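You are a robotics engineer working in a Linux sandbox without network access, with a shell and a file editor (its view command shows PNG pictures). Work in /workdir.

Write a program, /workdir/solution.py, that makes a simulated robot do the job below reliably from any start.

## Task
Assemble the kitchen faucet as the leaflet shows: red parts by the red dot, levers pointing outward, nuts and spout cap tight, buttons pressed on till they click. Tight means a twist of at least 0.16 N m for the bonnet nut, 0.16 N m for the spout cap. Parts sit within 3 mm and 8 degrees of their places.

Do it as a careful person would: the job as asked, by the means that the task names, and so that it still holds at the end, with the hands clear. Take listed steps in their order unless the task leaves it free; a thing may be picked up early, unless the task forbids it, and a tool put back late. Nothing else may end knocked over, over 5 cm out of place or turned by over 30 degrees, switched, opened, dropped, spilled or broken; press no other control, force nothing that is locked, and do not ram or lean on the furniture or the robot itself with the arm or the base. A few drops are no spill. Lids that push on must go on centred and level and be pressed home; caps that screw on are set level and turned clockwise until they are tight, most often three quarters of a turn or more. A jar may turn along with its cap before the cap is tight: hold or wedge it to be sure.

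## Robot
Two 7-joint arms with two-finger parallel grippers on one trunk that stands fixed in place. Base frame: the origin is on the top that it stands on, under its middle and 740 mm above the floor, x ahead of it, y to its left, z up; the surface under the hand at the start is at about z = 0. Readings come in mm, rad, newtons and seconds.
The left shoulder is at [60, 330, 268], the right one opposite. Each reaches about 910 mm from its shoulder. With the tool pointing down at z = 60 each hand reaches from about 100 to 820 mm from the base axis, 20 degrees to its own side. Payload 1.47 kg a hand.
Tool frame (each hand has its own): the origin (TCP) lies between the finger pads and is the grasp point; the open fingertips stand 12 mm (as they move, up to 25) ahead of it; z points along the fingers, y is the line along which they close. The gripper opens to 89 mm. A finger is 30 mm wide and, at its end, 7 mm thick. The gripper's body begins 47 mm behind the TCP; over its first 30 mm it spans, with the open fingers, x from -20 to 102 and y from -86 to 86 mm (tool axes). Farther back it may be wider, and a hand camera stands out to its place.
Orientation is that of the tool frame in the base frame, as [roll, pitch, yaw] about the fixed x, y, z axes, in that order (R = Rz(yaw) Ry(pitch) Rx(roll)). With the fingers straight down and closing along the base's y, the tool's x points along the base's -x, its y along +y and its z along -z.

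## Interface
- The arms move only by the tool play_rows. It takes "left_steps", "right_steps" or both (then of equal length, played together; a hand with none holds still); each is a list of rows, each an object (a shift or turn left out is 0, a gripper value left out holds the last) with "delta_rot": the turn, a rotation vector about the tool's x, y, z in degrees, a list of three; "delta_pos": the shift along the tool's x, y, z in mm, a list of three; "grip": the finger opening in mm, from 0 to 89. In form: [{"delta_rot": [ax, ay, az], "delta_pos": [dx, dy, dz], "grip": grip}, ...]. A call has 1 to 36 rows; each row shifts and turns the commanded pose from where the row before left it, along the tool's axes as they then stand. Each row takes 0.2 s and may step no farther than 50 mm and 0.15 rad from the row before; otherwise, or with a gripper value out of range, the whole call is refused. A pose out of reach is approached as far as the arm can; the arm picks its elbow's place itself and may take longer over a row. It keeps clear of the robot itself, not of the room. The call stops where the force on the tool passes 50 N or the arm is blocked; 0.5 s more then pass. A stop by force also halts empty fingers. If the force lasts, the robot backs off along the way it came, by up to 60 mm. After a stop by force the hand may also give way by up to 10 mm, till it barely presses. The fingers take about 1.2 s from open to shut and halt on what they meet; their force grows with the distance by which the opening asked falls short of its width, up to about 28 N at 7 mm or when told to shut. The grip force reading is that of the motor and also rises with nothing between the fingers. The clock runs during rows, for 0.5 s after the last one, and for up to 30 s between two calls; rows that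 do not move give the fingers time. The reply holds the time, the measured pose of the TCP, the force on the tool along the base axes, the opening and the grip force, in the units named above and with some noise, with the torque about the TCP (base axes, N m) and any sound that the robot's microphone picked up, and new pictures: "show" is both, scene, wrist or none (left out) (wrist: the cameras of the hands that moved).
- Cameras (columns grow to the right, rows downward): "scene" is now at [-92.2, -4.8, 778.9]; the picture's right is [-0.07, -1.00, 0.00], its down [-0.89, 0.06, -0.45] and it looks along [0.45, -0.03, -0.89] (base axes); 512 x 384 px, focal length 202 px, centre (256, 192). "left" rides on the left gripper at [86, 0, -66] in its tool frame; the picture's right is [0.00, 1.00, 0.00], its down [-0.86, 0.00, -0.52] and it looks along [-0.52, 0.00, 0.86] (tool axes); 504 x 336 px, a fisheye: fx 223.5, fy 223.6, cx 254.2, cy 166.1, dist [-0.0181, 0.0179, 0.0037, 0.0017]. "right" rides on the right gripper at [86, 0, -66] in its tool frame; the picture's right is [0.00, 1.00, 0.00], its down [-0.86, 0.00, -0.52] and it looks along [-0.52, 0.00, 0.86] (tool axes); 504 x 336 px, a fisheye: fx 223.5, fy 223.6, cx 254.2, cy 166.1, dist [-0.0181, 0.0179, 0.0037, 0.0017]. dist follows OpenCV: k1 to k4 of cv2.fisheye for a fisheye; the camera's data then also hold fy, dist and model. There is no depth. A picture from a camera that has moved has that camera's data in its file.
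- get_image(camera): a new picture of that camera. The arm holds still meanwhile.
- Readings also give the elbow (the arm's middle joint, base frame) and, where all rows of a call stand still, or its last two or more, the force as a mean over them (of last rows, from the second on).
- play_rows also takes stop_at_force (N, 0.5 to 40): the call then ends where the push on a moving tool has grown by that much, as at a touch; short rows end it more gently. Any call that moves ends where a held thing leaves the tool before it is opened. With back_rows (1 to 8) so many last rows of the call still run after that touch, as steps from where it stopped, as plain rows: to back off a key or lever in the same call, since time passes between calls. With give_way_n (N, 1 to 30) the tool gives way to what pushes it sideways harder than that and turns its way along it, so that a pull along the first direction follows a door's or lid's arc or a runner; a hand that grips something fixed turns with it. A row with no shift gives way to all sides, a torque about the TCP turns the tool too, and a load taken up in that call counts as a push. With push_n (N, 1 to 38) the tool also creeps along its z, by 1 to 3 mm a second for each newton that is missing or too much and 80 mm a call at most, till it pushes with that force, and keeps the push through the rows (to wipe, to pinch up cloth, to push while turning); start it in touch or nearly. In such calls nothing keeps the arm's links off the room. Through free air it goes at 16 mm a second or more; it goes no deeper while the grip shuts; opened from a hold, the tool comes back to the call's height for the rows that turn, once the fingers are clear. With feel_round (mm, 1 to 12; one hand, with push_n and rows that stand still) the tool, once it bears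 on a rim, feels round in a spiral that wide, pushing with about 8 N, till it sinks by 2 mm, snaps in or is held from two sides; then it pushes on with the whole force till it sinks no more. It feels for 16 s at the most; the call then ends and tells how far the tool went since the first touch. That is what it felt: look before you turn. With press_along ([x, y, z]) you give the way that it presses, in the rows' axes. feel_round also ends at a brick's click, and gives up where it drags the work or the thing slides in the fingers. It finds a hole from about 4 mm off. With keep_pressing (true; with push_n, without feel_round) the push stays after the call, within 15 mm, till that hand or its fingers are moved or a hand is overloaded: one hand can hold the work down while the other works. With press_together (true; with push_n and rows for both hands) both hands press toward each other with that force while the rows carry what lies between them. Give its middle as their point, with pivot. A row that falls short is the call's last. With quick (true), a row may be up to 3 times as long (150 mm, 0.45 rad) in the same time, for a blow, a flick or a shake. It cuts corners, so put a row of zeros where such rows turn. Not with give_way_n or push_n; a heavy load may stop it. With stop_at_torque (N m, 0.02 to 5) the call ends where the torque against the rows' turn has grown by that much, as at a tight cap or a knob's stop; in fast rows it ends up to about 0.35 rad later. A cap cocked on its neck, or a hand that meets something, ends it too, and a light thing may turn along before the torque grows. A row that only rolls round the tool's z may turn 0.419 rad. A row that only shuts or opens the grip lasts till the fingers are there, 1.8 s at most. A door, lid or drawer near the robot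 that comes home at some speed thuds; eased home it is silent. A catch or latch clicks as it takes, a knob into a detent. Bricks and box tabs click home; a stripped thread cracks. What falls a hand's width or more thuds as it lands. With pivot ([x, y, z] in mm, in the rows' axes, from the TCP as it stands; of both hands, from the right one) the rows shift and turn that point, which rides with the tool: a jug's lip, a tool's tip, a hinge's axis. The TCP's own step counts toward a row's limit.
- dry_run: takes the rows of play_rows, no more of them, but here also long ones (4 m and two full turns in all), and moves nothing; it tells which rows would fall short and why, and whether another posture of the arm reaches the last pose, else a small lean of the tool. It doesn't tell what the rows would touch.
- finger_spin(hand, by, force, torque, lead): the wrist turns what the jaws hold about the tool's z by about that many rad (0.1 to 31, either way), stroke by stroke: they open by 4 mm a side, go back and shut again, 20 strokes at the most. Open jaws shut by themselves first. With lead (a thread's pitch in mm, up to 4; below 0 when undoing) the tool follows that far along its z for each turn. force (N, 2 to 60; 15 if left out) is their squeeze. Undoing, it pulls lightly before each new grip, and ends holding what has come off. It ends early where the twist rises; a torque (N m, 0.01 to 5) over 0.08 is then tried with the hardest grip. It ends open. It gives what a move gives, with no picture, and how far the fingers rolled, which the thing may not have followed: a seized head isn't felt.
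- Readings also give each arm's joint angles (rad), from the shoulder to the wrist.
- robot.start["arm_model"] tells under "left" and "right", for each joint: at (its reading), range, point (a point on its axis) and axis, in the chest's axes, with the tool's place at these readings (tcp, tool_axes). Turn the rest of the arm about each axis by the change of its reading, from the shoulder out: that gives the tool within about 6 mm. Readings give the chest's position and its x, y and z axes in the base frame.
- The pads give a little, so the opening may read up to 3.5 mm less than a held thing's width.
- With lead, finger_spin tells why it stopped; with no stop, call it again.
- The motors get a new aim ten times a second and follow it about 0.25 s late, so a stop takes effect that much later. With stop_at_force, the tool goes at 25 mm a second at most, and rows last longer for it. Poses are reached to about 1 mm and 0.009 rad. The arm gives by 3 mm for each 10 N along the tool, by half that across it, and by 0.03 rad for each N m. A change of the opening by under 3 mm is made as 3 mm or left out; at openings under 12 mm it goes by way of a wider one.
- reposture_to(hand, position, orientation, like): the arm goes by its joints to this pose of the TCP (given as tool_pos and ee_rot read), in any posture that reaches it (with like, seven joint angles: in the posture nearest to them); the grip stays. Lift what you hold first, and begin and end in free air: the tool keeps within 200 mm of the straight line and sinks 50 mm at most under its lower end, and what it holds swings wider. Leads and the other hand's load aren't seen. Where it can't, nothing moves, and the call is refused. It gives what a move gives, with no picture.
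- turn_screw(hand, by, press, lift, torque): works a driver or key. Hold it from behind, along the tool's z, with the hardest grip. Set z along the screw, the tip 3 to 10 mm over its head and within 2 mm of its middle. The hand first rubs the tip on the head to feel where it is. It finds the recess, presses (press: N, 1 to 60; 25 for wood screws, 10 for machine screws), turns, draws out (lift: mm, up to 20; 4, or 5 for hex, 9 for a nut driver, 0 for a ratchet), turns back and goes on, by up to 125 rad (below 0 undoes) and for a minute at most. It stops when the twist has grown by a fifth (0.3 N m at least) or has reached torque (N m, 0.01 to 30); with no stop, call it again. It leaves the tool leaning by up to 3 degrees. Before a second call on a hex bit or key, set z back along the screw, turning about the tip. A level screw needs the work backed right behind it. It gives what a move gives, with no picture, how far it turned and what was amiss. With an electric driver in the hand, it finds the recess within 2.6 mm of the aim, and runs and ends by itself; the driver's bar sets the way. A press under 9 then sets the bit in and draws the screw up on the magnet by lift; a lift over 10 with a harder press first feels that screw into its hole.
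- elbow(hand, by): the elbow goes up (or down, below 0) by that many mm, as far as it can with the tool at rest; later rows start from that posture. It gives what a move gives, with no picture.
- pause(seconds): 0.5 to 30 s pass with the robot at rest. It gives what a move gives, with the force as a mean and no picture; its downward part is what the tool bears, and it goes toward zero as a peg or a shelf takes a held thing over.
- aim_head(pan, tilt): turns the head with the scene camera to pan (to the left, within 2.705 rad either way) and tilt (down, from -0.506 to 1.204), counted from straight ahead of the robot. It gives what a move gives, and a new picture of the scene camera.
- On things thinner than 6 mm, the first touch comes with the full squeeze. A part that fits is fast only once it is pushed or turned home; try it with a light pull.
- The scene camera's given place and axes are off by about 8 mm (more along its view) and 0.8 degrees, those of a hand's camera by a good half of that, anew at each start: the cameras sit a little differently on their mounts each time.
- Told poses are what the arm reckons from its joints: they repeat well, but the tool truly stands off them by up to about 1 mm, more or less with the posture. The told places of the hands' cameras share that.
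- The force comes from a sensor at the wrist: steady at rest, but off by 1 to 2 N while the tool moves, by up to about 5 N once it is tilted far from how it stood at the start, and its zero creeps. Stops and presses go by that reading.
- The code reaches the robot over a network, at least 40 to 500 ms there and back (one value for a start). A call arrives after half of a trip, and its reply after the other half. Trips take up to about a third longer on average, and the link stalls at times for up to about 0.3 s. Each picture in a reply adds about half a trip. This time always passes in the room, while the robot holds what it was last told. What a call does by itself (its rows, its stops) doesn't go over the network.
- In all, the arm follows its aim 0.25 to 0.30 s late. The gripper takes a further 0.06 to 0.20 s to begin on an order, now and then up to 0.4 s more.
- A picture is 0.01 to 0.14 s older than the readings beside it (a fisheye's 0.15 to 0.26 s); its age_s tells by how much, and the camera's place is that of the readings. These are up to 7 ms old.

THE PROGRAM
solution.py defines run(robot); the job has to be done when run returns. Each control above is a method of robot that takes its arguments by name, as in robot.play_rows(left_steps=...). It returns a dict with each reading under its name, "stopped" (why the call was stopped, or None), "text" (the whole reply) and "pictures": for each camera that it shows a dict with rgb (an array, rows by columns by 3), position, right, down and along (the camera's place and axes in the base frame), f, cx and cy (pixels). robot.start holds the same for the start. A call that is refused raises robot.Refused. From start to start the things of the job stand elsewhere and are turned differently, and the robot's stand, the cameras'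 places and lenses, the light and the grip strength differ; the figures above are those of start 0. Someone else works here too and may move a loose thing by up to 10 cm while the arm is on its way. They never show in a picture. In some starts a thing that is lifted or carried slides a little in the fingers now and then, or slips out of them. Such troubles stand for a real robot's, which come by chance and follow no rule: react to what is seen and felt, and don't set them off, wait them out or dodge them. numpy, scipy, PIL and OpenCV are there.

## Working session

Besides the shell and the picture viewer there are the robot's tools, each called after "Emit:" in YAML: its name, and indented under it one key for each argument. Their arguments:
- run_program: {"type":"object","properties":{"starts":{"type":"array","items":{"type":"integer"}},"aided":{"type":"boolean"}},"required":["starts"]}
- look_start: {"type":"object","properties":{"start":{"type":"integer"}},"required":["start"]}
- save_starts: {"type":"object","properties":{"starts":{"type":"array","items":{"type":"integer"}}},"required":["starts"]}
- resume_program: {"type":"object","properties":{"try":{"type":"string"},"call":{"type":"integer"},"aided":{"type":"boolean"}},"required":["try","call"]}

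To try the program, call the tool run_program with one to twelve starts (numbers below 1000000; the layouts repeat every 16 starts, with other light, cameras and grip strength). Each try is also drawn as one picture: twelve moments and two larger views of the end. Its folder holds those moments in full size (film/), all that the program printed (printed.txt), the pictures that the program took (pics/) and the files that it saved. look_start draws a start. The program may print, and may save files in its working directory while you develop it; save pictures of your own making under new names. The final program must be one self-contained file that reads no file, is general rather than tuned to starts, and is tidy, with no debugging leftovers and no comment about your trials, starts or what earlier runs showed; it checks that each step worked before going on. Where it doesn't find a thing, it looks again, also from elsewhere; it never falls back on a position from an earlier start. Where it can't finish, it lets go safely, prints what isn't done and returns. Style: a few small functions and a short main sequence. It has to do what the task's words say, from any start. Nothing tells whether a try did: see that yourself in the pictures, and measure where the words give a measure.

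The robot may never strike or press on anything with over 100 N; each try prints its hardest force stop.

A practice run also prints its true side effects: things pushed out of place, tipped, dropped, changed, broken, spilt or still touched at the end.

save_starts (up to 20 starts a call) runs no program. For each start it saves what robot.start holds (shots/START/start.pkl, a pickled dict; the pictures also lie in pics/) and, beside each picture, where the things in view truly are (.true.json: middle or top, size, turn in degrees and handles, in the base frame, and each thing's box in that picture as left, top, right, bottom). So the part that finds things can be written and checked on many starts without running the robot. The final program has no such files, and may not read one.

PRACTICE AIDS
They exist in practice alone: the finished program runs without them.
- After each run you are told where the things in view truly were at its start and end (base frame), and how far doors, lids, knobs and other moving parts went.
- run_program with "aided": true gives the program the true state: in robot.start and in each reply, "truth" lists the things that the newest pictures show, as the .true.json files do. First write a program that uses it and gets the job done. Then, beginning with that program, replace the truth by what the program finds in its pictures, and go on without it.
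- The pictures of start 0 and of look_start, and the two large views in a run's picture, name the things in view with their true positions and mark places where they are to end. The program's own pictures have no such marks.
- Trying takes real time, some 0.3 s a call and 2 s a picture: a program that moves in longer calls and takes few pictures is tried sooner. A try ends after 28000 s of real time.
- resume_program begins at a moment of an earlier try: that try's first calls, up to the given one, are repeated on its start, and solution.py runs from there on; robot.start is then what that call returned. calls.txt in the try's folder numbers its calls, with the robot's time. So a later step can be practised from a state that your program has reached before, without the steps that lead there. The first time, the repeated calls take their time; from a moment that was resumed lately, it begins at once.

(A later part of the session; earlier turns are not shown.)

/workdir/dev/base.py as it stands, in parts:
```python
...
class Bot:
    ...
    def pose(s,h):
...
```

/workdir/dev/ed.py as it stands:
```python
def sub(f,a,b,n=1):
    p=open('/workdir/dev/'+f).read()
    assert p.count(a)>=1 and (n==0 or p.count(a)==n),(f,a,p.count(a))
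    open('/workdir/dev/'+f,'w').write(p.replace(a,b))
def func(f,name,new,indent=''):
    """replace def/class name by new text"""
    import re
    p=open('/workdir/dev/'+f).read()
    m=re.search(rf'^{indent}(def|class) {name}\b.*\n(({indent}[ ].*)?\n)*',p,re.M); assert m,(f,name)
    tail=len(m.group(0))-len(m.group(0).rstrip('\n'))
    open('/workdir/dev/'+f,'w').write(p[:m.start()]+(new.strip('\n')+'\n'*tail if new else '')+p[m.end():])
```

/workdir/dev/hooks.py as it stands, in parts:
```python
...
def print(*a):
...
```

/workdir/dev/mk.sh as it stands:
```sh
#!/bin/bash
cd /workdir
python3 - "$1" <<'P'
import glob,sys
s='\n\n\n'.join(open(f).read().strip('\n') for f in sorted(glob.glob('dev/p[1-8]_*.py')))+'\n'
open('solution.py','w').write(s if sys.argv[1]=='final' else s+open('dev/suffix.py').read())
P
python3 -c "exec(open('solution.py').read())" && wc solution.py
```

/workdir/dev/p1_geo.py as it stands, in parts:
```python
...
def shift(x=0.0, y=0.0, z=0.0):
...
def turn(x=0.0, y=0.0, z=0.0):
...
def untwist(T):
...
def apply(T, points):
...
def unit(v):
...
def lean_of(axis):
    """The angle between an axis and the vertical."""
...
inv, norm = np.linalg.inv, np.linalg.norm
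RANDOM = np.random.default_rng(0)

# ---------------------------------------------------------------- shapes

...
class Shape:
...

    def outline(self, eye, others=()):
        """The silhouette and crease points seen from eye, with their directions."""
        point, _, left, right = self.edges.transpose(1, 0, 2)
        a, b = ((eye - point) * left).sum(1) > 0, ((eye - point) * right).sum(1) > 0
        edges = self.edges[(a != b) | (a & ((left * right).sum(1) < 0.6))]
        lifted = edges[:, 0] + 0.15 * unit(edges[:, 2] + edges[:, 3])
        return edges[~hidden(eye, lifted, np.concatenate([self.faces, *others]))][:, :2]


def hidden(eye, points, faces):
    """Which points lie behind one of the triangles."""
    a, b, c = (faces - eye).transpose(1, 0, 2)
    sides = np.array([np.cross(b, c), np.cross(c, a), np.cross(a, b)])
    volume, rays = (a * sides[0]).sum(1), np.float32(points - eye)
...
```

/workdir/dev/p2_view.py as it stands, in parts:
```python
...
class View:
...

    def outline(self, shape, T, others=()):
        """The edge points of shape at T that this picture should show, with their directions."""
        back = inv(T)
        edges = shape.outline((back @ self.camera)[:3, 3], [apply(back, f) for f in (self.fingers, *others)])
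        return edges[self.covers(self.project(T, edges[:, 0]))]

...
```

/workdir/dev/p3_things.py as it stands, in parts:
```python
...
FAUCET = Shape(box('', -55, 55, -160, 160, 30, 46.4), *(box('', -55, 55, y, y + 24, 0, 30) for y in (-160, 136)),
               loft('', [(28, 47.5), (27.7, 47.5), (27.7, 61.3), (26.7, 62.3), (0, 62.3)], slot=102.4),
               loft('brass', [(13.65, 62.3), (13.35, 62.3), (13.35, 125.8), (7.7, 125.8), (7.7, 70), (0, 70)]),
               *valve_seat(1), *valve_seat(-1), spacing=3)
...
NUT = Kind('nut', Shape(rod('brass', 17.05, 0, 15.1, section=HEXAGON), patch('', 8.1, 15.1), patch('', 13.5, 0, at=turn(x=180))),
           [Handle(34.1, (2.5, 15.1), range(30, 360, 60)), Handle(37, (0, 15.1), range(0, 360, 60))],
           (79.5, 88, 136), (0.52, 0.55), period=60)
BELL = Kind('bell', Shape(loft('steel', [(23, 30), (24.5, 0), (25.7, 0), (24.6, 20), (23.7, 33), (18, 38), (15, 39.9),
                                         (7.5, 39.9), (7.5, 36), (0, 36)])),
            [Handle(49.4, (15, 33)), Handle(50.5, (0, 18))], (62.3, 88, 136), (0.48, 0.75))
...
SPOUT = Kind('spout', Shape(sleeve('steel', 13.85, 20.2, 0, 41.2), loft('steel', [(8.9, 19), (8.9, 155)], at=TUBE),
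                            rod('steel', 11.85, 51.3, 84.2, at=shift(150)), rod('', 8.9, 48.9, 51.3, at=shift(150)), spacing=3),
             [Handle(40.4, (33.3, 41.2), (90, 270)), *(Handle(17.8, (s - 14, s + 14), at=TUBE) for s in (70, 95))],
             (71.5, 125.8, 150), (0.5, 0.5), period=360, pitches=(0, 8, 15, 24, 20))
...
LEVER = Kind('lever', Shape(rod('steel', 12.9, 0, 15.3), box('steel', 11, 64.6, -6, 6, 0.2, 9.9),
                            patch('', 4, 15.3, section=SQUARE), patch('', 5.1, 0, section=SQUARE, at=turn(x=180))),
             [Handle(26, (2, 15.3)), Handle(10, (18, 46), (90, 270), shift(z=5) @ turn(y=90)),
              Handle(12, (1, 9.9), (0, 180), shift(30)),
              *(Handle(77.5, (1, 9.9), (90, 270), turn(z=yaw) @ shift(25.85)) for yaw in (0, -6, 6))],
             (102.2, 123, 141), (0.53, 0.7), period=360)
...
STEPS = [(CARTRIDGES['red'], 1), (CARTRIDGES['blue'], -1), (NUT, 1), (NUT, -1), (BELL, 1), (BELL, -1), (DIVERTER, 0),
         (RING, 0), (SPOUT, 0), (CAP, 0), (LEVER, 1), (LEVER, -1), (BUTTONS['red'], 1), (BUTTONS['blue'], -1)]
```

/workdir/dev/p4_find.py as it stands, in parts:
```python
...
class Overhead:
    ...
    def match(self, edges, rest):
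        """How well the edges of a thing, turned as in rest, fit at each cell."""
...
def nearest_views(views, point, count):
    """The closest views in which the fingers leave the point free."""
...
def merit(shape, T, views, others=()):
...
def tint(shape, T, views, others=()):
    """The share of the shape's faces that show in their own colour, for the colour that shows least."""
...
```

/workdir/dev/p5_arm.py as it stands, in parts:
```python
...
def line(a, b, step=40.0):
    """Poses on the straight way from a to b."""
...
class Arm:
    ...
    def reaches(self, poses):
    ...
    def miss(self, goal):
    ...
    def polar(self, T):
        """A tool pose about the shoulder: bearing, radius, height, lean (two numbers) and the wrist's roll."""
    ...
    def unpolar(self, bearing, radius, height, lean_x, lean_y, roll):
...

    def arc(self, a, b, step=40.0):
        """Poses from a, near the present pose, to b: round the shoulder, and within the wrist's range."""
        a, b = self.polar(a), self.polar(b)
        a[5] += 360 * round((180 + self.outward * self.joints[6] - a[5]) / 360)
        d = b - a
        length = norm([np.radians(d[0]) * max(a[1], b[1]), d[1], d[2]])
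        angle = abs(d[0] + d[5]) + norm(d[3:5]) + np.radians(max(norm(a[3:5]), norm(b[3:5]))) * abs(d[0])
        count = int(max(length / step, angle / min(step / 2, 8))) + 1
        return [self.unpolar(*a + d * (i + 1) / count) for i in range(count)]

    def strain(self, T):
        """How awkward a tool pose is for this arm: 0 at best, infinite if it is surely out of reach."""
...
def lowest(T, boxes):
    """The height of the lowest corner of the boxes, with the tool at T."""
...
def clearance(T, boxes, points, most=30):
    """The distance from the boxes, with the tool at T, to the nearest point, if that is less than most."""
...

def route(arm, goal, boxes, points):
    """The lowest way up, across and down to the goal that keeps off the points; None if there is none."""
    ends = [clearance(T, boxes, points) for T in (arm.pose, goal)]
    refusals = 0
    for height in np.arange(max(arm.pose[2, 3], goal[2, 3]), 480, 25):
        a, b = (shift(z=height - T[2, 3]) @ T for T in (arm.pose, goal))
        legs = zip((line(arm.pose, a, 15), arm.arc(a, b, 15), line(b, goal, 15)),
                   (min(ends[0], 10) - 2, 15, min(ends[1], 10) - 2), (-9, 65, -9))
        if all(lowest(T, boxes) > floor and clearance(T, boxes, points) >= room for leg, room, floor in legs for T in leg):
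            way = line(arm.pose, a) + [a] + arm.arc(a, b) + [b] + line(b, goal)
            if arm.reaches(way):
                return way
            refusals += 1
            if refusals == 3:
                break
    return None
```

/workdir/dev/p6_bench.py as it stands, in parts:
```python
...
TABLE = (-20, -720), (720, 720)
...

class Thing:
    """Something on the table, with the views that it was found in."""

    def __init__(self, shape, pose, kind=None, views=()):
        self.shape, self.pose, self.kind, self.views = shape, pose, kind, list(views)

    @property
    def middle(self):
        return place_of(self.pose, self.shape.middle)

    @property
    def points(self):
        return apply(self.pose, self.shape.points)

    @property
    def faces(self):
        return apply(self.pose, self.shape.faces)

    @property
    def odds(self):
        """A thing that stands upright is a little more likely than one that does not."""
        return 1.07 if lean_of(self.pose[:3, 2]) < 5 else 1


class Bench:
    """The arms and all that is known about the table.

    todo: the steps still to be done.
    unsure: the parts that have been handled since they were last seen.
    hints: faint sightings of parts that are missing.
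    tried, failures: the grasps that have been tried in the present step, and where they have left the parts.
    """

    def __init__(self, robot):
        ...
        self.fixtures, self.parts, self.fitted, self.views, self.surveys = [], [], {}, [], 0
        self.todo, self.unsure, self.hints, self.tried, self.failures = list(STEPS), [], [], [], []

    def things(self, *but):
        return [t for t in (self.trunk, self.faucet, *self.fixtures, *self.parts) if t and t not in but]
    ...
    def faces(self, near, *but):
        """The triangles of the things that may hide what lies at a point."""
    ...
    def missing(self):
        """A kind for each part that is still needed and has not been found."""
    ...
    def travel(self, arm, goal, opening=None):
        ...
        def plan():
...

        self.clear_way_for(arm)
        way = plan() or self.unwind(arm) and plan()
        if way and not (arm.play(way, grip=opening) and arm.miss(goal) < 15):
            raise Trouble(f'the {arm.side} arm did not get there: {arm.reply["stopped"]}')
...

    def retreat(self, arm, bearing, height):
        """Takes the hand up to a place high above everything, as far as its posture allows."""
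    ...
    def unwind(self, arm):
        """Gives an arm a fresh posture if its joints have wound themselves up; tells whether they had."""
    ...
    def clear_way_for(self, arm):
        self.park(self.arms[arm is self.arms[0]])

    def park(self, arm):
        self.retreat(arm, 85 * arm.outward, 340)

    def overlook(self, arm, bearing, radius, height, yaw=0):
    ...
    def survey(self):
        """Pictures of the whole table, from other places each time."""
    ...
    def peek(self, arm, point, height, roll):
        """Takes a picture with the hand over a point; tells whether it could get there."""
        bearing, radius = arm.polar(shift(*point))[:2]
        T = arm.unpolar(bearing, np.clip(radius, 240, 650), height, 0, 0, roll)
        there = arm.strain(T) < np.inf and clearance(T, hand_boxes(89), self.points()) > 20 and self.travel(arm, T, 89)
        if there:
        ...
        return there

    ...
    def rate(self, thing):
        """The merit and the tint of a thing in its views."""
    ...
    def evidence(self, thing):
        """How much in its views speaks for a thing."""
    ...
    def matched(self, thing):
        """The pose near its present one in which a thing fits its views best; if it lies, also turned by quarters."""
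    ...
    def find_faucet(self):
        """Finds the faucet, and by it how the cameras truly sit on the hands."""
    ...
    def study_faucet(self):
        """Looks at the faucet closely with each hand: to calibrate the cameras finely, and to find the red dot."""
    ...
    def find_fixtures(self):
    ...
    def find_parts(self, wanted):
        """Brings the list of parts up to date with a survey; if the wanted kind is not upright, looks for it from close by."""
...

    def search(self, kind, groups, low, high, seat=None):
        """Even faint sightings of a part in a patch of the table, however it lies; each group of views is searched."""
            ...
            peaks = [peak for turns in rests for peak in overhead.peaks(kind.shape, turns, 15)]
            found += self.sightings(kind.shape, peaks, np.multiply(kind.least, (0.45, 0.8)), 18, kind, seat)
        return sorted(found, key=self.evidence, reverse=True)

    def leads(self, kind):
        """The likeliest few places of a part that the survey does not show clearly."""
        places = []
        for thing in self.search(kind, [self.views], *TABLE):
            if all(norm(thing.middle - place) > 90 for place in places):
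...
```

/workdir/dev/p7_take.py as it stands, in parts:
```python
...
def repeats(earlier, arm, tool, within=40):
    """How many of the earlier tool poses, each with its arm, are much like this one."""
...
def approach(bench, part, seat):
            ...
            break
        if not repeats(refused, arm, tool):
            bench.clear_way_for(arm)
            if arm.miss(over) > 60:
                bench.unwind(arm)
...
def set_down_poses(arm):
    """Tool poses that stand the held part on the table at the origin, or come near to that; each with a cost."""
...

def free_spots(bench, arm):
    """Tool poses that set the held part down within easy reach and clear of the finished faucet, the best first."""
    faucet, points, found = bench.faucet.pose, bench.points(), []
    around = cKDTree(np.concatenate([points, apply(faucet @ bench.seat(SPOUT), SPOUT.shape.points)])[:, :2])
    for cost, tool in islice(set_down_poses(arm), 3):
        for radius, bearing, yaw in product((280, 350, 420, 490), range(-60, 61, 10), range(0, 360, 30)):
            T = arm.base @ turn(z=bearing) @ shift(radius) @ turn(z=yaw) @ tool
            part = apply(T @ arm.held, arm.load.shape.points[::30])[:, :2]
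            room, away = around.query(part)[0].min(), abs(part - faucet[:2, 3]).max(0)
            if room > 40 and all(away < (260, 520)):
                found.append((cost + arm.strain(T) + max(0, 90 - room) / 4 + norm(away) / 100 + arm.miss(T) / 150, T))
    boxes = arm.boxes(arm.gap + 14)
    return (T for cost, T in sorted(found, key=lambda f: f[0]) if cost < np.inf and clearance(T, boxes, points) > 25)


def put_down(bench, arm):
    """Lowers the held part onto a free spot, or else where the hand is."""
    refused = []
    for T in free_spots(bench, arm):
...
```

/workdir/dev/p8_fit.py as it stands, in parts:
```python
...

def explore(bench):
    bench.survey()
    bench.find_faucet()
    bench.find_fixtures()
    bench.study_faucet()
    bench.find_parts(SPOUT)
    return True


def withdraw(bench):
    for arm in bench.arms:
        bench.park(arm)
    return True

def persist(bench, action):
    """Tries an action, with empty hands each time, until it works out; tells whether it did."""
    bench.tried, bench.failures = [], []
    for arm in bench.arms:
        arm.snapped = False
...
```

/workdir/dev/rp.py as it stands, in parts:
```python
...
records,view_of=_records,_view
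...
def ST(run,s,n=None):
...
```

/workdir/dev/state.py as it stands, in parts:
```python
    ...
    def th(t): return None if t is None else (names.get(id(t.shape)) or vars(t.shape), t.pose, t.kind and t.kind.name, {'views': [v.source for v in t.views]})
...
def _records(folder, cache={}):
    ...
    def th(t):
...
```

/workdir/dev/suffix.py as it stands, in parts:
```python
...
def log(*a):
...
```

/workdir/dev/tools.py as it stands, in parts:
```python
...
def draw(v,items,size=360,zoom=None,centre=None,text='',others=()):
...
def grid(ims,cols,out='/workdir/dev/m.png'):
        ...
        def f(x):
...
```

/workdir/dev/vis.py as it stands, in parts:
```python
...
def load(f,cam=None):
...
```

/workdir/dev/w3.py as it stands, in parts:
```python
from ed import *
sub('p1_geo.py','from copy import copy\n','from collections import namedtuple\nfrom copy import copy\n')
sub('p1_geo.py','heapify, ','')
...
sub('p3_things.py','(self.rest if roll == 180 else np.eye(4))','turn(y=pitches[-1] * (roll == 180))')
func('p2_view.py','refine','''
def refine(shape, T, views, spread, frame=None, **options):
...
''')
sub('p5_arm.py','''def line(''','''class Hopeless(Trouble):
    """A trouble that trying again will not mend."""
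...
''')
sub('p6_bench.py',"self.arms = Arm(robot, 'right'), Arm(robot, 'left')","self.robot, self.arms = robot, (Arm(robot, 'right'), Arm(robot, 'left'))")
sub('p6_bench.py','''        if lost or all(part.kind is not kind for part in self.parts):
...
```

```bash
cd /workdir/dev; python3 - <<'E'
from ed import *
# --- views: painting out and news
sub('p2_view.py','''    def outline(self, shape, T, others=()):
        """The edge points of shape at T that this picture''','''    def showing(self, rgb):
        view = copy(self)
        view.picture = {**self.picture, 'rgb': np.uint8(rgb)}
        return view

    def without(self, things):
        """This view with the things, each given by its triangles, painted out."""
        mask = cv2.dilate(self.mask(things) & ~self.mask(), np.ones((3, 3)))
        return self.showing(cv2.inpaint(np.ascontiguousarray(self.picture['rgb']), mask, 3, cv2.INPAINT_TELEA))

    def news(self, earlier):
        """This view with only what has changed, if one of the earlier views is from the same place."""
        for view in earlier:
            if all(abs(untwist(inv(view.told) @ self.told)) < (4, 4, 4, 1, 1, 1)):
                now, then, near = self.rgb / self.grey, view.rgb / view.grey, np.ones((5, 5))
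                changed = np.maximum(now - cv2.dilate(then, near), cv2.erode(then, near) - now).max(2) > 0.25
                share = cv2.GaussianBlur(cv2.dilate(np.float32(changed), np.ones((15, 15))), (0, 0), 3)[..., None]
                return self.showing(share * self.picture['rgb'] + (1 - share) * (self.grey - 5))
        return self

    def outline(self, shape, T, others=()):
        """The edge points of shape at T that this picture''')
# --- slanted routes
func('p5_arm.py','route','''
def route(arm, goal, boxes, points):
    """The lowest way up, across and down to the goal that keeps off the points; None if there is none."""
    ends = [clearance(T, boxes, points) for T in (arm.pose, goal)]
    height, refusals = min(arm.pose[2, 3], goal[2, 3]), 0
    while height < 480 and refusals < 4:
        a, b = (shift(z=max(0, height - T[2, 3])) @ T for T in (arm.pose, goal))
        legs = zip((arm.arc(a, b, 15) + [a], line(arm.pose, a, 15), line(b, goal, 15)),
                   (15, min(ends[0], 10) - 2, min(ends[1], 10) - 2), (65, -9, -9))
        if all(lowest(T, boxes) > floor and clearance(T, boxes, points) >= room for leg, room, floor in legs for T in leg):
            way = line(arm.pose, a) + [a] + arm.arc(a, b) + [b] + line(b, goal)
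            if arm.reaches(way):
                return way
            refusals += 1
        height += 25 * (1 + refusals)
    return None
''')
sub('p5_arm.py','''    def arc(self, a, b, step=40.0):''','''    def over(self, point, height, roll=180, radii=(0, np.inf)):
        """The tool pointing down over a point, or as near to that as the range of radii allows."""
        bearing, radius = self.polar(shift(*point))[:2]
        return self.unpolar(bearing, np.clip(radius, *radii), height, 0, 0, roll)

    def arc(self, a, b, step=40.0):''')
sub('p6_bench.py','''        bearing, radius = arm.polar(shift(*point))[:2]
        T = arm.unpolar(bearing, np.clip(radius, 240, 650), height, 0, 0, roll)
''','''        T = arm.over(point, height, roll, (240, 650))
''')
sub('p6_bench.py','''        self.clear_way_for(arm)
        way = plan() or self.unwind(arm) and plan()
''','''        way = self.clear_way_for(arm) and (plan() or self.unwind(arm) and plan())
''')
sub('p6_bench.py','''        self.park(self.arms[arm is self.arms[0]])

    def park(self, arm):
        self.retreat(arm, 85 * arm.outward, 340)
''','''        return self.park(self.arms[arm is self.arms[0]])

    def park(self, arm):
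        """Takes the hand off to its own side; tells whether it is there."""
        return arm.miss(self.retreat(arm, 85 * arm.outward, 340)) < 150
''')
sub('p7_take.py','''        if not repeats(refused, arm, tool):
            bench.clear_way_for(arm)
            if arm.miss(over) > 60:''','''        if not repeats(refused, arm, tool):
            if bench.clear_way_for(arm) and arm.miss(over) > 60:''')
func('p8_fit.py','withdraw','''
def withdraw(bench):
    return all([bench.park(arm) for arm in bench.arms])
''')
# --- hand-over spots
func('p7_take.py','free_spots','''
def free_spots(bench, arm):
    """Tool poses that set the held part down clear of the finished faucet, and handy for its seat; the best first."""
    faucet, points, found = bench.faucet.pose, bench.points(), []
    around = cKDTree(np.concatenate([points, apply(faucet @ bench.seat(SPOUT), SPOUT.shape.points)])[:, :2])
    seat = faucet @ bench.seat(*next(step for step in bench.todo if step[0] is arm.load.kind))
    for radius, bearing in product((280, 350, 420, 490), range(-60, 61, 10)):
        spot = arm.base @ turn(z=bearing) @ shift(radius)
        onward = min(30, *(sum(a.strain(a.over(T[:3, 3], 100)) for T in (spot, seat)) for a in bench.arms))
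        for (cost, tool), yaw in product(islice(set_down_poses(arm), 3), range(0, 360, 30)):
            T = spot @ turn(z=yaw) @ tool
            part = apply(T @ arm.held, arm.load.shape.points[::30])[:, :2]
            room, away = around.query(part)[0].min(), abs(part - faucet[:2, 3]).max(0)
            if room > 40 and all(away < (260, 520)):
                found.append((cost + onward + arm.strain(T) + max(0, 90 - room) / 4 + norm(away) / 100 + arm.miss(T) / 150, T))
    boxes = arm.boxes(arm.gap + 14)
    return (T for cost, T in sorted(found, key=lambda f: f[0]) if cost < np.inf and clearance(T, boxes, points) > 25)
''')
# --- twins, backdrop
sub('p6_bench.py','''    hints: faint sightings of parts that are missing.
''','''    hints: faint sightings of parts that are missing.
    bare: the first survey's views with the parts painted out, except for the kinds that were then unseen.
''')
sub('p6_bench.py','''        self.todo, self.unsure, self.hints, self.tried, self.failures = list(STEPS), [], [], [], []
''','''        self.todo, self.unsure, self.hints, self.tried, self.failures = list(STEPS), [], [], [], []
        self.bare, self.unseen = [], []
''')
func('p6_bench.py','sightings','''
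    def possible(self, thing, seat):
        """Tells whether a thing could lie so: in its seat, or resting on something and in nothing else's place."""
        T, points = thing.pose, thing.points[::5]
        foot, others = points[:, 2].min(), self.things(*self.fixtures)
        if seat is not None and norm(T[:2, 3] - seat[:2, 3]) < 4 and foot > seat[2, 3] - 1:
            return True
        if thing.kind and any(norm(thing.middle - part.middle) < 15 for part in self.parts):
            return False
        borne = foot < 5 or min(t.distances(points[points[:, 2] < foot + 5]).min() for t in self.things()) < 7
        return borne and np.mean(np.min([t.distances(points[points[:, 2] > foot + 5]) for t in others], 0) < 4) < 0.2

    def sightings(self, shape, peaks, least, tries, kind=None, seat=None, backdrop=()):
        """The things of that shape that the views bear out at some of the peaks and the backdrop does not, the best first."""
        checked = []
        for _, T in sorted(peaks, key=lambda peak: -peak[0]):
            thing = Thing(shape, T, kind)
            middle = thing.middle
            if sum(norm(middle[:2] - t.middle[:2]) < 20 for t in checked) < 6 and self.possible(thing, seat):
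                thing.views = nearest_views(self.views, middle, 5)
                if tint(shape, T, thing.views[:3]) > 0.6 * least[1] and not self.shows_in(backdrop, thing):
                    thing.pose = self.matched(thing)
                    checked.append(thing)
            if len(checked) == tries:
                break
        found = (thing for thing in checked if all(self.rate(thing) > least) and not self.shows_in(backdrop, thing))
        return sorted(found, key=self.evidence, reverse=True)

    def shows_in(self, views, thing):
        """Tells whether other views bear a thing out nearly as well as its own."""
        views, others = nearest_views(views, thing.middle, 5), self.faces(thing.middle, thing)
        return bool(views) and merit(thing.shape, thing.pose, views, others) > 0.6 * merit(thing.shape, thing.pose, thing.views, others)
''','    ')
sub('p6_bench.py','''    @property
    def odds(self):''','''    def distances(self, points):
        """How far each point is from this thing, up to 10 mm."""
        return tree_of(self.shape).query(apply(inv(self.pose), points), distance_upper_bound=10)[0]

    @property
    def odds(self):''')
sub('p6_bench.py','''class Thing:''','''@lru_cache(30)
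def tree_of(shape):
    return cKDTree(shape.points)


class Thing:''')
sub('p6_bench.py','''np.multiply(kind.least, (0.45, 0.8)), 18, kind, seat)''','''np.multiply(kind.least, (0.45, 0.8)), 18, kind, seat, self.backdrop(kind))''')
sub('p6_bench.py','''    def search(self, kind,''','''    def backdrop(self, kind):
        """Views of the table without any part of that kind, if there are such."""
        return [] if kind in self.unseen else self.bare

    def search(self, kind,''')
sub('p6_bench.py','''self.search(kind, [self.views], *TABLE):''','''self.search(kind, [[view.news(self.backdrop(kind)) for view in self.views]], *TABLE):''')
func('p8_fit.py','explore','''
def explore(bench):
    bench.survey()
    first = list(bench.views)
    bench.find_faucet()
    bench.find_fixtures()
    bench.study_faucet()
    bench.find_parts(SPOUT)
    bench.bare, bench.unseen = [view.without([part.faces for part in bench.parts]) for view in first], bench.missing()
    return True
''')
sub('p8_fit.py','''    bench.tried, bench.failures = [], []
''','''    bench.tried, bench.failures, bench.surveys = [], [], 0
''')
E
cat state.py exper.py; cat t23.py | head -40
```

```text
import io as _io, glob as _gl, pickle as _pk, os as _os
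def _consts():
    C = dict(FAUCET=FAUCET, RACK=RACK, STAND=STAND, LEAFLET=LEAFLET, TRUNK=TRUNK)
    for k, _ in STEPS: C[k.name] = k; C[k.name + '.shape'] = k.shape
    return C


def _dump(bench):
    names = {id(v): k for k, v in _consts().items()}
    def th(t): return None if t is None else (names.get(id(t.shape)) or vars(t.shape), t.pose, t.kind and t.kind.name, {'views': [v.source for v in t.views]})
    st = dict(time=_TAP.last['time_s'], n=_TAP.n, step=[len(STEPS) - len(bench.todo)], mounts={a.side: a.mount for a in bench.arms}, bias={a.side: a.bias for a in bench.arms},
              faucet=th(bench.faucet), fixtures=[th(t) for t in bench.fixtures], parts=[th(t) for t in bench.parts], views=[v.source for v in bench.views],
              red=bench.red_side, fitted=[(k.name, s, T) for (k, s), T in bench.fitted.items()], unsure=[th(t) for t in bench.unsure if t not in bench.parts], doubt=[bench.parts.index(t) for t in bench.unsure if t in bench.parts])
    _pk.dump(st, open(f'state_{_TAP.n}.pkl', 'wb'))


def _records(folder, cache={}):
    if folder not in cache:
        out, f = [], open(folder + '/rec.pkl', 'rb')
        while True:
            try: e = _pk.load(f)
            except Exception: break
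            if not isinstance(e[2], str): out.append(e)
        cache[folder] = out
    return cache[folder]


def _view(source, mounts):
    r = _records(source[0])[source[1]][2]
    h, p = [(h, p) for h, p in r['pictures'].items() if h != 'scene'][0]
    v = View({**p, 'rgb': cv2.imdecode(p['rgb'], 1)}, mounts[h], r[h + '_finger_gap'])
    v.source, v.hand, v.reply, v.n = source, h, r, source[1]
    return v


def _load(path, robot):
    st, C = _pk.load(open(path, 'rb')), _consts()
    bench = Bench(robot); cache = {}
    def view(s):
        if s not in cache: cache[s] = _view(s, {a.side: a.mount for a in bench.arms})
        return cache[s]
    def th(t):
        if isinstance(t[0], str): shape = C[t[0]]
        else: shape = Shape.__new__(Shape); vars(shape).update(t[0])
        return Thing(shape, t[1], t[2] and C[t[2]], [view(s) for s in t[3].get('views', [])])
    for a in bench.arms:
        a.mount[:], a.bias = st['mounts'][a.side], st['bias'][a.side]
        a.read({**robot.start, 'pictures': {}})
    bench.faucet, bench.fixtures, bench.parts = th(st['faucet']), [th(t) for t in st['fixtures']], [th(t) for t in st['parts']]
    bench.views = [view(s) for s in st['views']]
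    bench.fitted = {(C[k], s): T for k, s, T in st.get('fitted', [])}
    bench.red_side, bench.todo = st.get('red', 1), list(STEPS[(st['step'] or [0])[0]:])
    bench.unsure = [th(t) for t in st.get('unsure', [])] + [bench.parts[i] for i in st.get('doubt', [])]
    return bench, st


def _resume(robot):
    path = open('/workdir/dev/resume.txt').read().strip()
    bench, st = _load(path, robot)
    log('resumed', path, st['time'], robot.start['time_s'])
    exec(open('/workdir/dev/resumed.py').read(), globals(), dict(bench=bench))
def _startno(): return int(_os.getcwd().split('start')[-1])


def _experiment():
    return None
"""local search on the recorded drops"""
from rp import *
from rp import _view
NAME={'spout cap':CAP,'swivel spout':SPOUT,'cold button':BUTTONS['blue'],'hot button':BUTTONS['red'],'lever handle':LEVER,'bonnet nut':NUT,'bell cover':BELL,'hot cartridge':CARTRIDGES['red'],'cold cartridge':CARTRIDGES['blue'],'spray diverter':DIVERTER,'bearing ring':RING}
def cases(s):
    b=ST(22,s); b.faucet.shape=FAUCET; b.parts=[]
    near=pickle.load(open(b.folder+'/near.pkl','rb'))
    return b,[(t,[_view(g,b.M) for g in got]) for t,got in near if got]

if __name__=='__main__':
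  for s in map(int,sys.argv[1:]):
    b,C=cases(s); out=[]; SURVEY=b.views
    for t,views in C:
        kind=NAME[t['name']]; c=np.array(t['centre']); t0=time.time()
        b.parts=[Thing(NAME[u['name']].shape,T,NAME[u['name']]) for u,T in pickle.load(open(f'known{s}.pkl','rb')) if T is not None and u['centre']!=t['centre']]
        top=sorted(nearest_views(SURVEY,c,9),key=lambda v:norm(v.camera[:2,3]-c[:2]))[:1]; b.views=top+views
        F=b.search(kind,[top,b.views],c[:2]-160,c[:2]+160)
        twins=[np.array(u['centre']) for u,_ in C if u['name']==t['name']]
        own=[f for f in F if norm(f.middle-c)<(45 if kind is SPOUT else 15)]; false=[f for f in F if all(norm(f.middle-w)>(45 if kind is SPOUT else 15) for w in twins)]
        d=lambda f:f'[{b.evidence(f):.0f} {b.rate(f)[0]:.2f} {b.rate(f)[1]:.2f} L{lean_of(f.pose[:3,2]):.0f}/{heading(f.pose[:3,2]):.0f} d{norm(f.middle-c):.0f}]'
        uniq=[]
        for f in own:
            if all(norm(f.pose[:3,2]-u.pose[:3,2])>0.2 for u in uniq): uniq.append(f)
        print(s,t['name'],t['tilt'],f'{time.time()-t0:.0f}s',kind.least,' '.join(map(d,uniq[:3])),'FALSE',' '.join(d(f)+min(C,key=lambda u:norm(u[0]['centre']-f.middle))[0]['name'][-6:]+f'{min(norm(u[0]["centre"]-f.middle) for u in C):.0f}' for f in false[:1]),flush=True)
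        out.append((t,own[0].pose if own else None))
    pickle.dump(out,open(f'fallen{s}.pkl','wb'))
```

```bash
cd /workdir/dev; python3 - <<'E'
from ed import *
sub('state.py',"red=bench.red_side,","home=getattr(bench, 'home', None), red=bench.red_side,")
sub('state.py',"    return bench, st\n","""    bench.home = st.get('home') or _os.path.dirname(path)
    first = _pk.load(open(min(_gl.glob(bench.home + '/state_*.pkl'), key=lambda f: int(f.split('_')[-1][:-4])), 'rb'))
    parts = [th(t) for t in first['parts']]
    ks = [k for k, r in enumerate(_records(bench.home)[:80]) if r[1].get('show') == 'wrist'][:14]
    bench.bare = [view((bench.home, k)).without([p.faces for p in parts]) for k in ks]
    return bench, st
""")
sub('p6_bench.py',"""        return bool(views) and merit(thing.shape, thing.pose, views, others) > 0.6 * merit(thing.shape, thing.pose, thing.views, others)
""","""        there = merit(thing.shape, thing.pose, views, others)
        return there > 0.15 and there > 0.5 * merit(thing.shape, thing.pose, thing.views, others)
""")
E
./mk.sh
cat > t43.py <<'E'
from rp import *
import re
def looks(b,word):
    return [int(re.match(r'#(\d+)',x)[1]) for x in open(b.folder+'/log.txt') if x.startswith('#') and word in x and '>look ' in x]
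if __name__=='__main__':
    b=ST(28,2012,413); ks=looks(b,'survey>'); print(len(ks))
    V=[b.V(k) for k in ks[42:56]]
    t=time.time(); N=[v.news(b.bare) for v in V]; print(time.time()-t,[n is v for n,v in zip(N,V)])
    ims=[]
    for i in (3,4,5,6,9,11,12,13): ims+=[cv2.resize(x.picture['rgb'][::-1,::-1],(378,252)) for x in (b.bare[i],N[i])]
    grid(ims,4)
E
python3 t43.py
```

```text
 1670 10179 79970 solution.py
56
0.34363555908203125 [False, False, False, False, False, False, False, False, False, False, False, False, False, False]
```

View /workdir/dev/m.png

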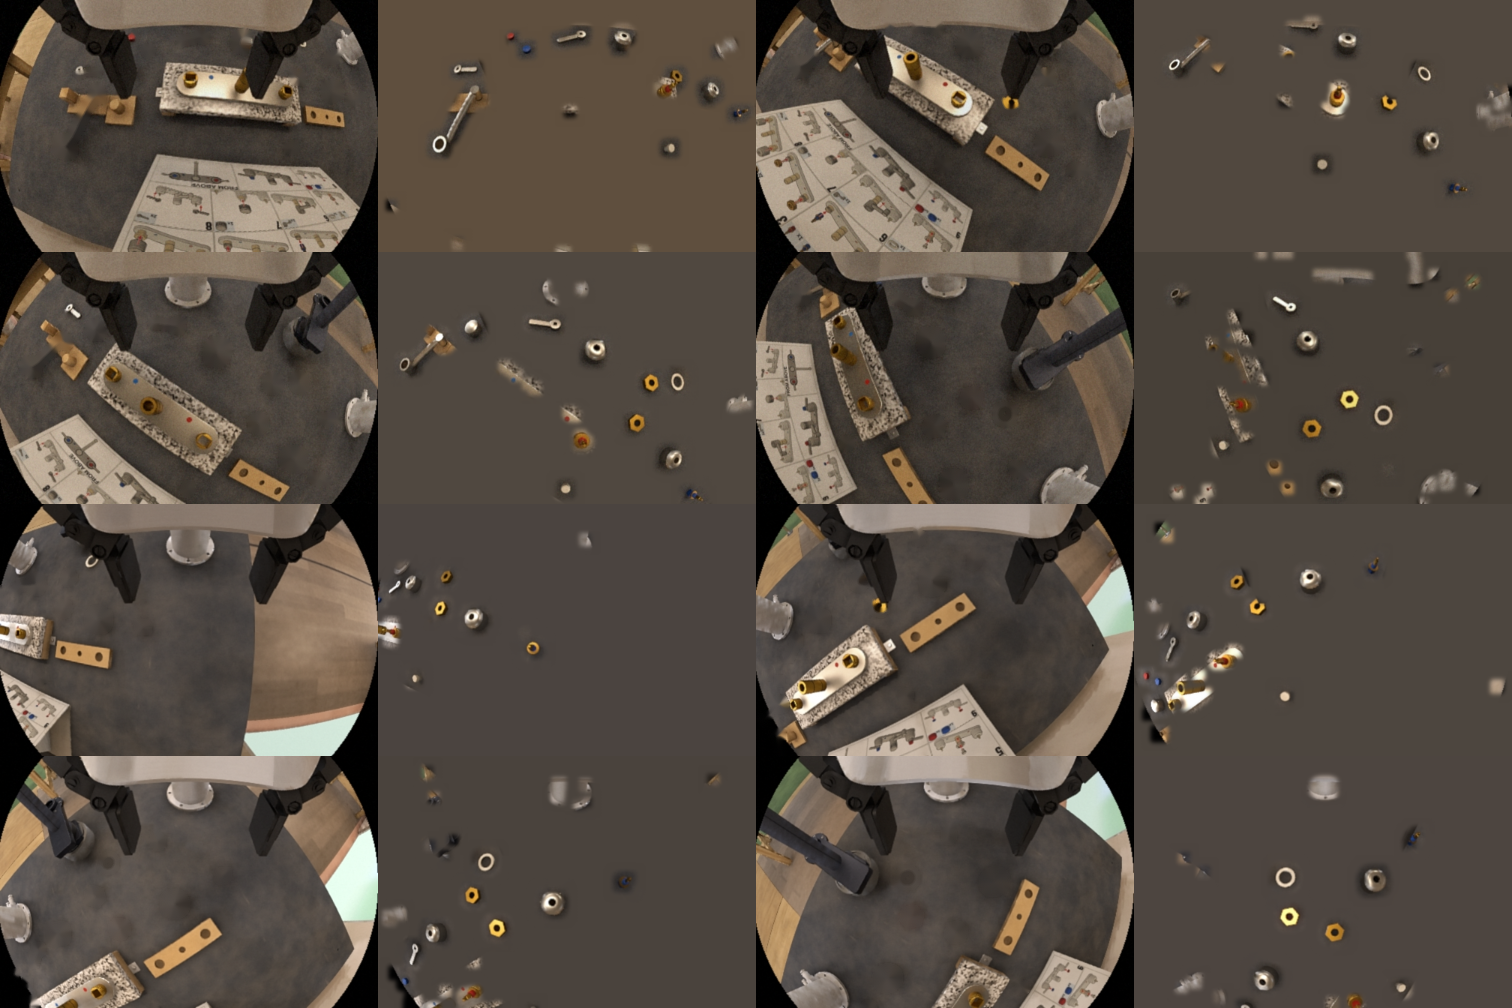

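```bash
cd /workdir/dev; cat > t44.py <<'E'
from rp import *
for s in (2012,2000,2013,2006):
    b=ST(28,s,100); rec=records(b.folder)
    for side in 'left','right':
        G=[];Q=[]
        for n,r in enumerate(rec):
            if side in r[2].get('pictures',{}) and n:
                v=b.V(n); G.append(v.grey)
                Q.append(np.median(v.picture['rgb'][325:335,200:300],(0,1)))
        G=np.array(G); Q=np.array(Q); m=np.median(G[:7],0)
        print(s,side,len(G),'first7',m,'ratio pct 2,10,50,90,98',np.percentile((G/m).mean(1),[2,10,50,90,98]),'warm',np.percentile(np.log(G[:,0]/G[:,2]*m[2]/m[0]),[2,50,90,98]),'body',np.percentile(Q.mean(1),[2,50,98]))
    records.__defaults__[0].clear()
E
python3 t44.py
```

```text
2012 left 92 first7 [83. 76. 71.] ratio pct 2,10,50,90,98 [0.88 0.91 0.97 1.07 1.27] warm [-0.04 -0.    0.06  0.27] body [100.25 126.67 181.39]
2012 right 126 first7 [81. 73. 65.] ratio pct 2,10,50,90,98 [0.78 0.85 0.95 1.03 1.13] warm [-0.1  -0.02  0.02  0.11] body [ 85.33 119.5  168.5 ]
2000 left 62 first7 [96. 91. 84.] ratio pct 2,10,50,90,98 [0.77 0.89 1.03 1.15 1.2 ] warm [-0.05 -0.01  0.07  0.16] body [ 45.45 103.33 201.11]
2000 right 101 first7 [90. 83. 77.] ratio pct 2,10,50,90,98 [0.81 0.88 1.06 1.15 1.2 ] warm [-0.03  0.02  0.11  0.16] body [ 78.33 113.33 137.67]
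2013 left 48 first7 [86. 82. 82.] ratio pct 2,10,50,90,98 [0.77 0.81 0.99 1.09 1.16] warm [-0.09 -0.03  0.01  0.03] body [101.79 127.17 183.58]
2013 right 101 first7 [102.  99.  97.] ratio pct 2,10,50,90,98 [0.78 0.82 0.93 1.02 1.09] warm [-0.04  0.01  0.05  0.1 ] body [ 30.17 105.33 204.33]
2006 left 51 first7 [101.  92.  84.] ratio pct 2,10,50,90,98 [0.78 0.82 0.97 1.06 1.08] warm [-0.02  0.02  0.04  0.09] body [102.33 127.67 175.33]
2006 right 80 first7 [96. 89. 83.] ratio pct 2,10,50,90,98 [0.82 0.87 0.94 1.06 1.15] warm [-0.04  0.    0.04  0.07] body [ 61.58  96.17 129.38]
```

```bash
cd /workdir/dev; cat > t45.py <<'E'
from t43 import *
b=ST(28,2000,272); ks=looks(b,'look_around>'); sv=looks(b,'survey>')
b.parts=[p for p in b.parts if p.kind is not BELL]
def show(f):
    for t in f[:4]:
        V=nearest_views(b.bare,t.middle,5)
        print('   ',t.middle,round(lean_of(t.pose[:3,2])),'ev',round(b.evidence(t)),b.rate(t),'bare',round(merit(t.shape,t.pose,V,b.faces(t.middle,t)),2),flush=True)
for name,V,c in [('local',ks[:4],(264,192)),('slab',[k for k in ks if 470<k<485],(438,-24)),('slab2',[k for k in ks if 485<k<503],(436,-137))]:
    b.views=[b.V(k) for k in V]; c=np.array(c); t0=time.time()
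    print(name,V); show(b.search(BELL,[b.views[:1],b.views],c-160,c+160)); print(time.time()-t0)
b.views=[b.V(k) for k in sv[14:28]]; t0=time.time()
print('survey'); show(b.search(BELL,[b.views],*TABLE)); print(time.time()-t0)
c=np.array((365,540)); print('survey window'); show(b.search(BELL,[b.views],c-60,c+60))
E
timeout 550 python3 t45.py
```

```text
local [275, 278, 281, 284]
    [358.15 102.56  74.58] 75 ev 37 [0.56 1.  ] bare -0.02
    [358.08  99.91  71.02] 82 ev 21 [0.43 1.  ] bare -0.01
    [371.45 134.65  25.52] 100 ev 16 [0.34 0.89] bare 0.04
    [361.15  99.3   69.44] 82 ev 14 [0.33 1.  ] bare 0.0
61.93815040588379
slab [475, 478, 481, 484]
    [ 431.98 -139.61   90.54] 94 ev 34 [0.51 0.83] bare 0.09
    [ 436.41 -101.27   89.76] 88 ev 25 [0.4 1. ] bare 0.12
    [ 436.37 -111.32   88.94] 88 ev 25 [0.4 1. ] bare 0.09
    [ 436.28 -141.38   85.71] 88 ev 14 [0.54 0.92] bare 0.14
70.32036399841309
slab2 [488, 491, 494, 497]
    [432.62 -31.15  72.79] 95 ev 55 [0.5 1. ] bare 0.17
    [432.72 -44.23  71.71] 95 ev 45 [0.46 0.97] bare 0.22
    [432.64 -43.84  72.73] 95 ev 43 [0.45 0.97] bare 0.2
    [432.84 -12.93  68.45] 95 ev 43 [0.44 1.  ] bare 0.18
72.01436018943787
survey
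    [ 82.79 669.3   24.76] 87 ev 38 [0.66 1.  ] bare 0.17
    [ 27.3  669.37  23.08] 87 ev 38 [0.66 1.  ] bare 0.24
    [ 670.09 -275.13   26.22] 109 ev 37 [0.51 1.  ] bare 0.08
    [165.07 630.98  26.4 ] 91 ev 31 [0.48 1.  ] bare -0.04
48.26525330543518
survey window
    [365.28 547.26  25.46] 97 ev 29 [0.39 1.  ] bare -0.01
    [365.15 549.28  25.22] 100 ev 23 [0.35 1.  ] bare -0.01
    [361.73 543.07  32.13] 87 ev 21 [0.35 1.  ] bare 0.01
    [362.26 548.12  19.85] 176 ev 20 [0.31 1.  ] bare -0.0
```

```bash
cd /workdir/dev; cat > t46.py <<'E'
from t43 import *
b=ST(28,2000,272); ks=looks(b,'look_around>'); sv=looks(b,'survey>')
b.parts=[p for p in b.parts if p.kind is not BELL]
ims=[]
b.views=[b.V(k) for k in sv[14:28]]
for c in (365,540),(82,669):
    c=np.array(c); t=b.search(BELL,[b.views],c-60,c+60)[0]
    for v in (t.views+t.views*4)[:4]: ims.append(draw(v,[(t.shape,t.pose)],size=300,text=f'{merit(t.shape,t.pose,[v]):.2f} n{len(t.views)}'))
for V,c in [(ks[:4],(358,102)),([k for k in ks if 485<k<503],(432,-31))]:
    b.views=[b.V(k) for k in V]; c=np.array(c); t=b.search(BELL,[b.views[:1],b.views],c-60,c+60)[0]
    for v in (t.views+t.views*4)[:4]: ims.append(draw(v,[(t.shape,t.pose)],size=300,text=f'{merit(t.shape,t.pose,[v],b.faces(t.middle)):.2f} n{len(t.views)}',others=b.faces(t.middle)))
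grid(ims,4)
E
timeout 550 python3 t46.py
```

```text
(no output)
```

View /workdir/dev/m.png

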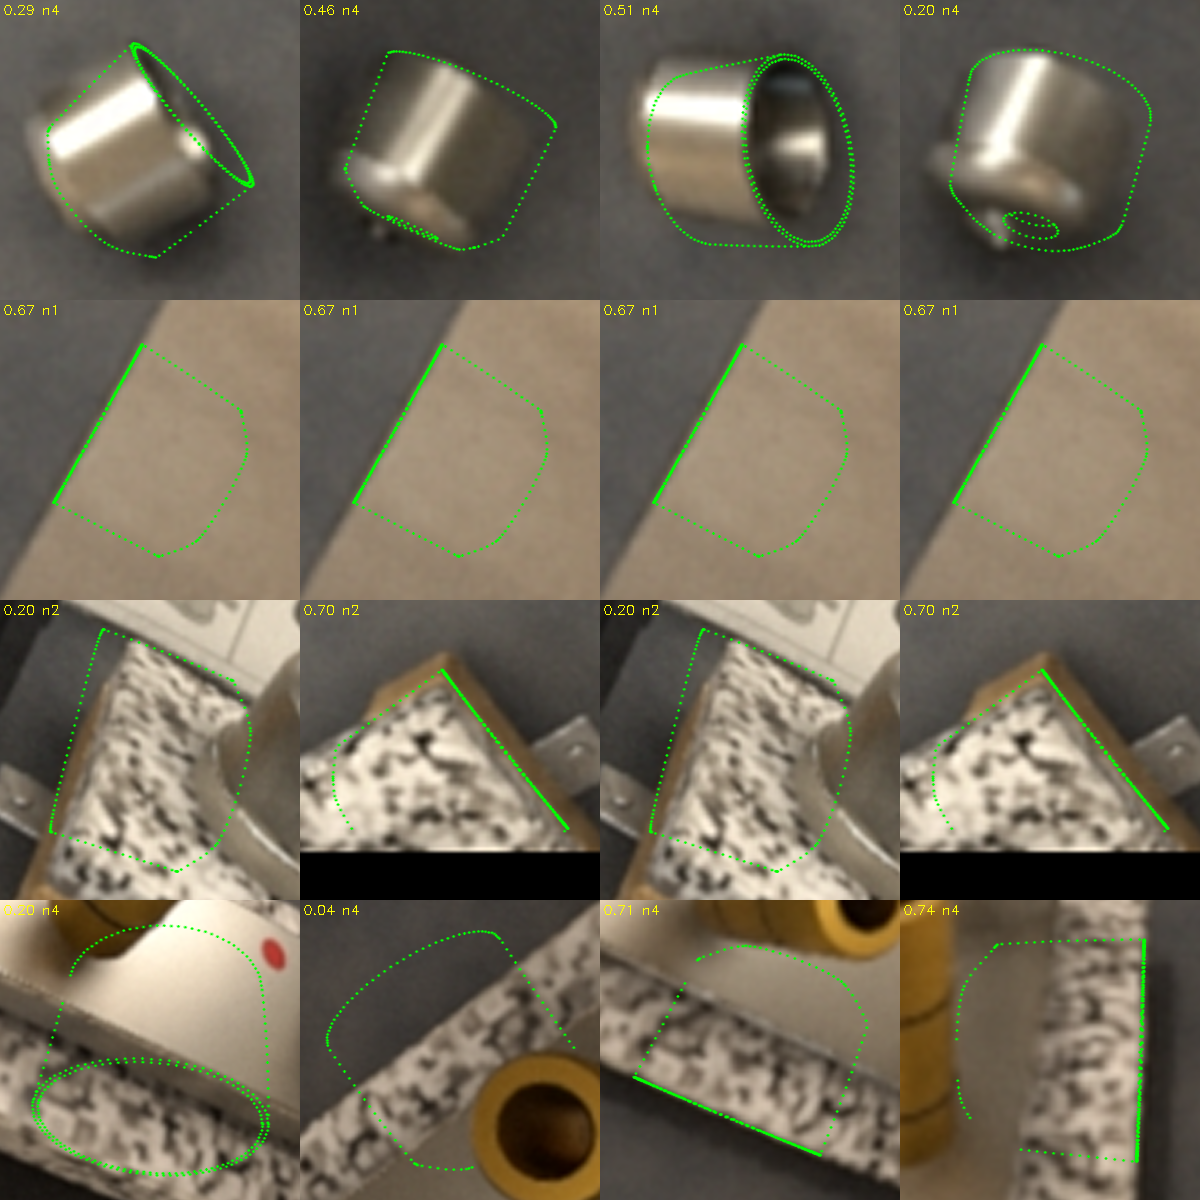

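```bash
cd /workdir/dev; python3 - <<'E'
from ed import *
func('p1_geo.py','outline','''
    def outline(self, eye, others=()):
        """The silhouette and crease points seen from eye, with their directions; thinned where they crowd together."""
        point, _, left, right = self.edges.transpose(1, 0, 2)
        a, b = ((eye - point) * left).sum(1) > 0, ((eye - point) * right).sum(1) > 0
        edges = self.edges[(a != b) | (a & ((left * right).sum(1) < 0.6))]
        lifted = edges[:, 0] + 0.15 * unit(edges[:, 2] + edges[:, 3])
        edges = edges[~hidden(eye, lifted, np.concatenate([self.faces, *others]))]
        keep = np.ones(len(edges), bool)
        for i, j in sorted(cKDTree(unit(edges[:, 0] - eye) * norm(self.middle - eye)).query_pairs(CROWDED)):
            keep[j] &= not keep[i]
        return edges[keep, :2]
''','    ')
sub('p1_geo.py','''RANDOM = np.random.default_rng(0)
''','''RANDOM = np.random.default_rng(0)
CROWDED = 1.3
''')
sub('p6_bench.py','''        places = []
        for thing in self.search(kind, [[view.news(self.backdrop(kind)) for view in self.views]], *TABLE):''','''        places, known = [], [part.faces for part in self.parts]
        for thing in self.search(kind, [[view.news(self.backdrop(kind)).without(known) for view in self.views]], *TABLE):''')
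E
cat > t47.py <<'E'
from t43 import *
b=ST(28,2000,272); v=b.V(344)
for sh in BELL.shape,FAUCET,SPOUT.shape,LEVER.shape,NUT.shape:
  for eye in [20,30,300.],[200,0,2.],[100,50,120.]:
    t=time.time(); e=sh.outline(np.array(eye)); print(len(e),round((time.time()-t)*1000,1),end=' | ')
  print()
E
python3 t47.py; sed -i 's/^CROWDED = 1.3/CROWDED = 0.0001/' p1_geo.py; python3 t47.py; sed -i 's/^CROWDED = 0.0001/CROWDED = 1.3/' p1_geo.py; timeout 500 python3 t45.py
```

```text
122 1.0 | 90 0.6 | 130 0.6 | 
813 2.6 | 641 1.3 | 682 2.6 | 
263 0.8 | 191 0.6 | 225 0.7 | 
125 0.4 | 53 0.3 | 158 0.4 | 
86 0.5 | 68 0.4 | 120 0.3 | 
169 0.8 | 118 0.4 | 169 0.5 | 
912 2.2 | 700 1.1 | 906 1.9 | 
299 0.6 | 227 0.5 | 270 0.6 | 
180 0.3 | 72 0.2 | 193 0.3 | 
152 0.3 | 114 0.2 | 152 0.2 | 
local [275, 278, 281, 284]
    [403.26 133.85  24.45] 99 ev 4 [0.28 0.88] bare -0.01
    [395.9  134.84  45.29] 78 ev 2 [0.27 0.86] bare 0.02
    [403.07 134.73  24.86] 95 ev 2 [0.27 0.84] bare -0.04
    [403.24 134.5   24.48] 95 ev 2 [0.27 0.84] bare -0.04
36.8062219619751
slab [475, 478, 481, 484]
    [408.32 -90.12  73.53] 97 ev 4 [0.29 0.98] bare 0.1
    [ 433.79 -151.63   72.18] 96 ev 4 [0.38 0.99] bare 0.15
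    [ 431.88 -147.95   85.91] 86 ev 3 [0.32 0.64] bare -0.01
    [ 433.78 -152.03   74.3 ] 88 ev 2 [0.32 0.92] bare 0.1
35.843653202056885
slab2 [488, 491, 494, 497]
    [ 438.79 -230.63   22.4 ] 90 ev 3 [0.28 0.99] bare 0.15
    [ 433.58 -161.17   73.1 ] 96 ev 3 [0.28 0.96] bare 0.1
    [ 352.75 -253.87   31.8 ] 46 ev 2 [0.26 1.  ] bare -0.04
    [ 354.96 -253.02   32.05] 174 ev 2 [0.26 1.  ] bare -0.02
43.64317488670349
survey
    [362.5  540.24  23.55] 92 ev 25 [0.44 1.  ] bare -0.02
    [362.09 540.95  23.67] 94 ev 24 [0.44 1.  ] bare -0.01
    [357.88 548.8   25.83] 66 ev 18 [0.4 1. ] bare -0.01
    [362.46 548.02  20.5 ] 176 ev 14 [0.33 1.  ] bare -0.0
44.010231018066406
survey window
    [362.44 540.17  23.94] 92 ev 25 [0.45 1.  ] bare -0.02
    [361.96 540.87  23.59] 94 ev 24 [0.44 1.  ] bare -0.01
    [361.23 551.44  27.66] 65 ev 17 [0.38 1.  ] bare -0.01
    [362.96 546.09  19.19] 179 ev 10 [0.31 1.  ] bare -0.0
```

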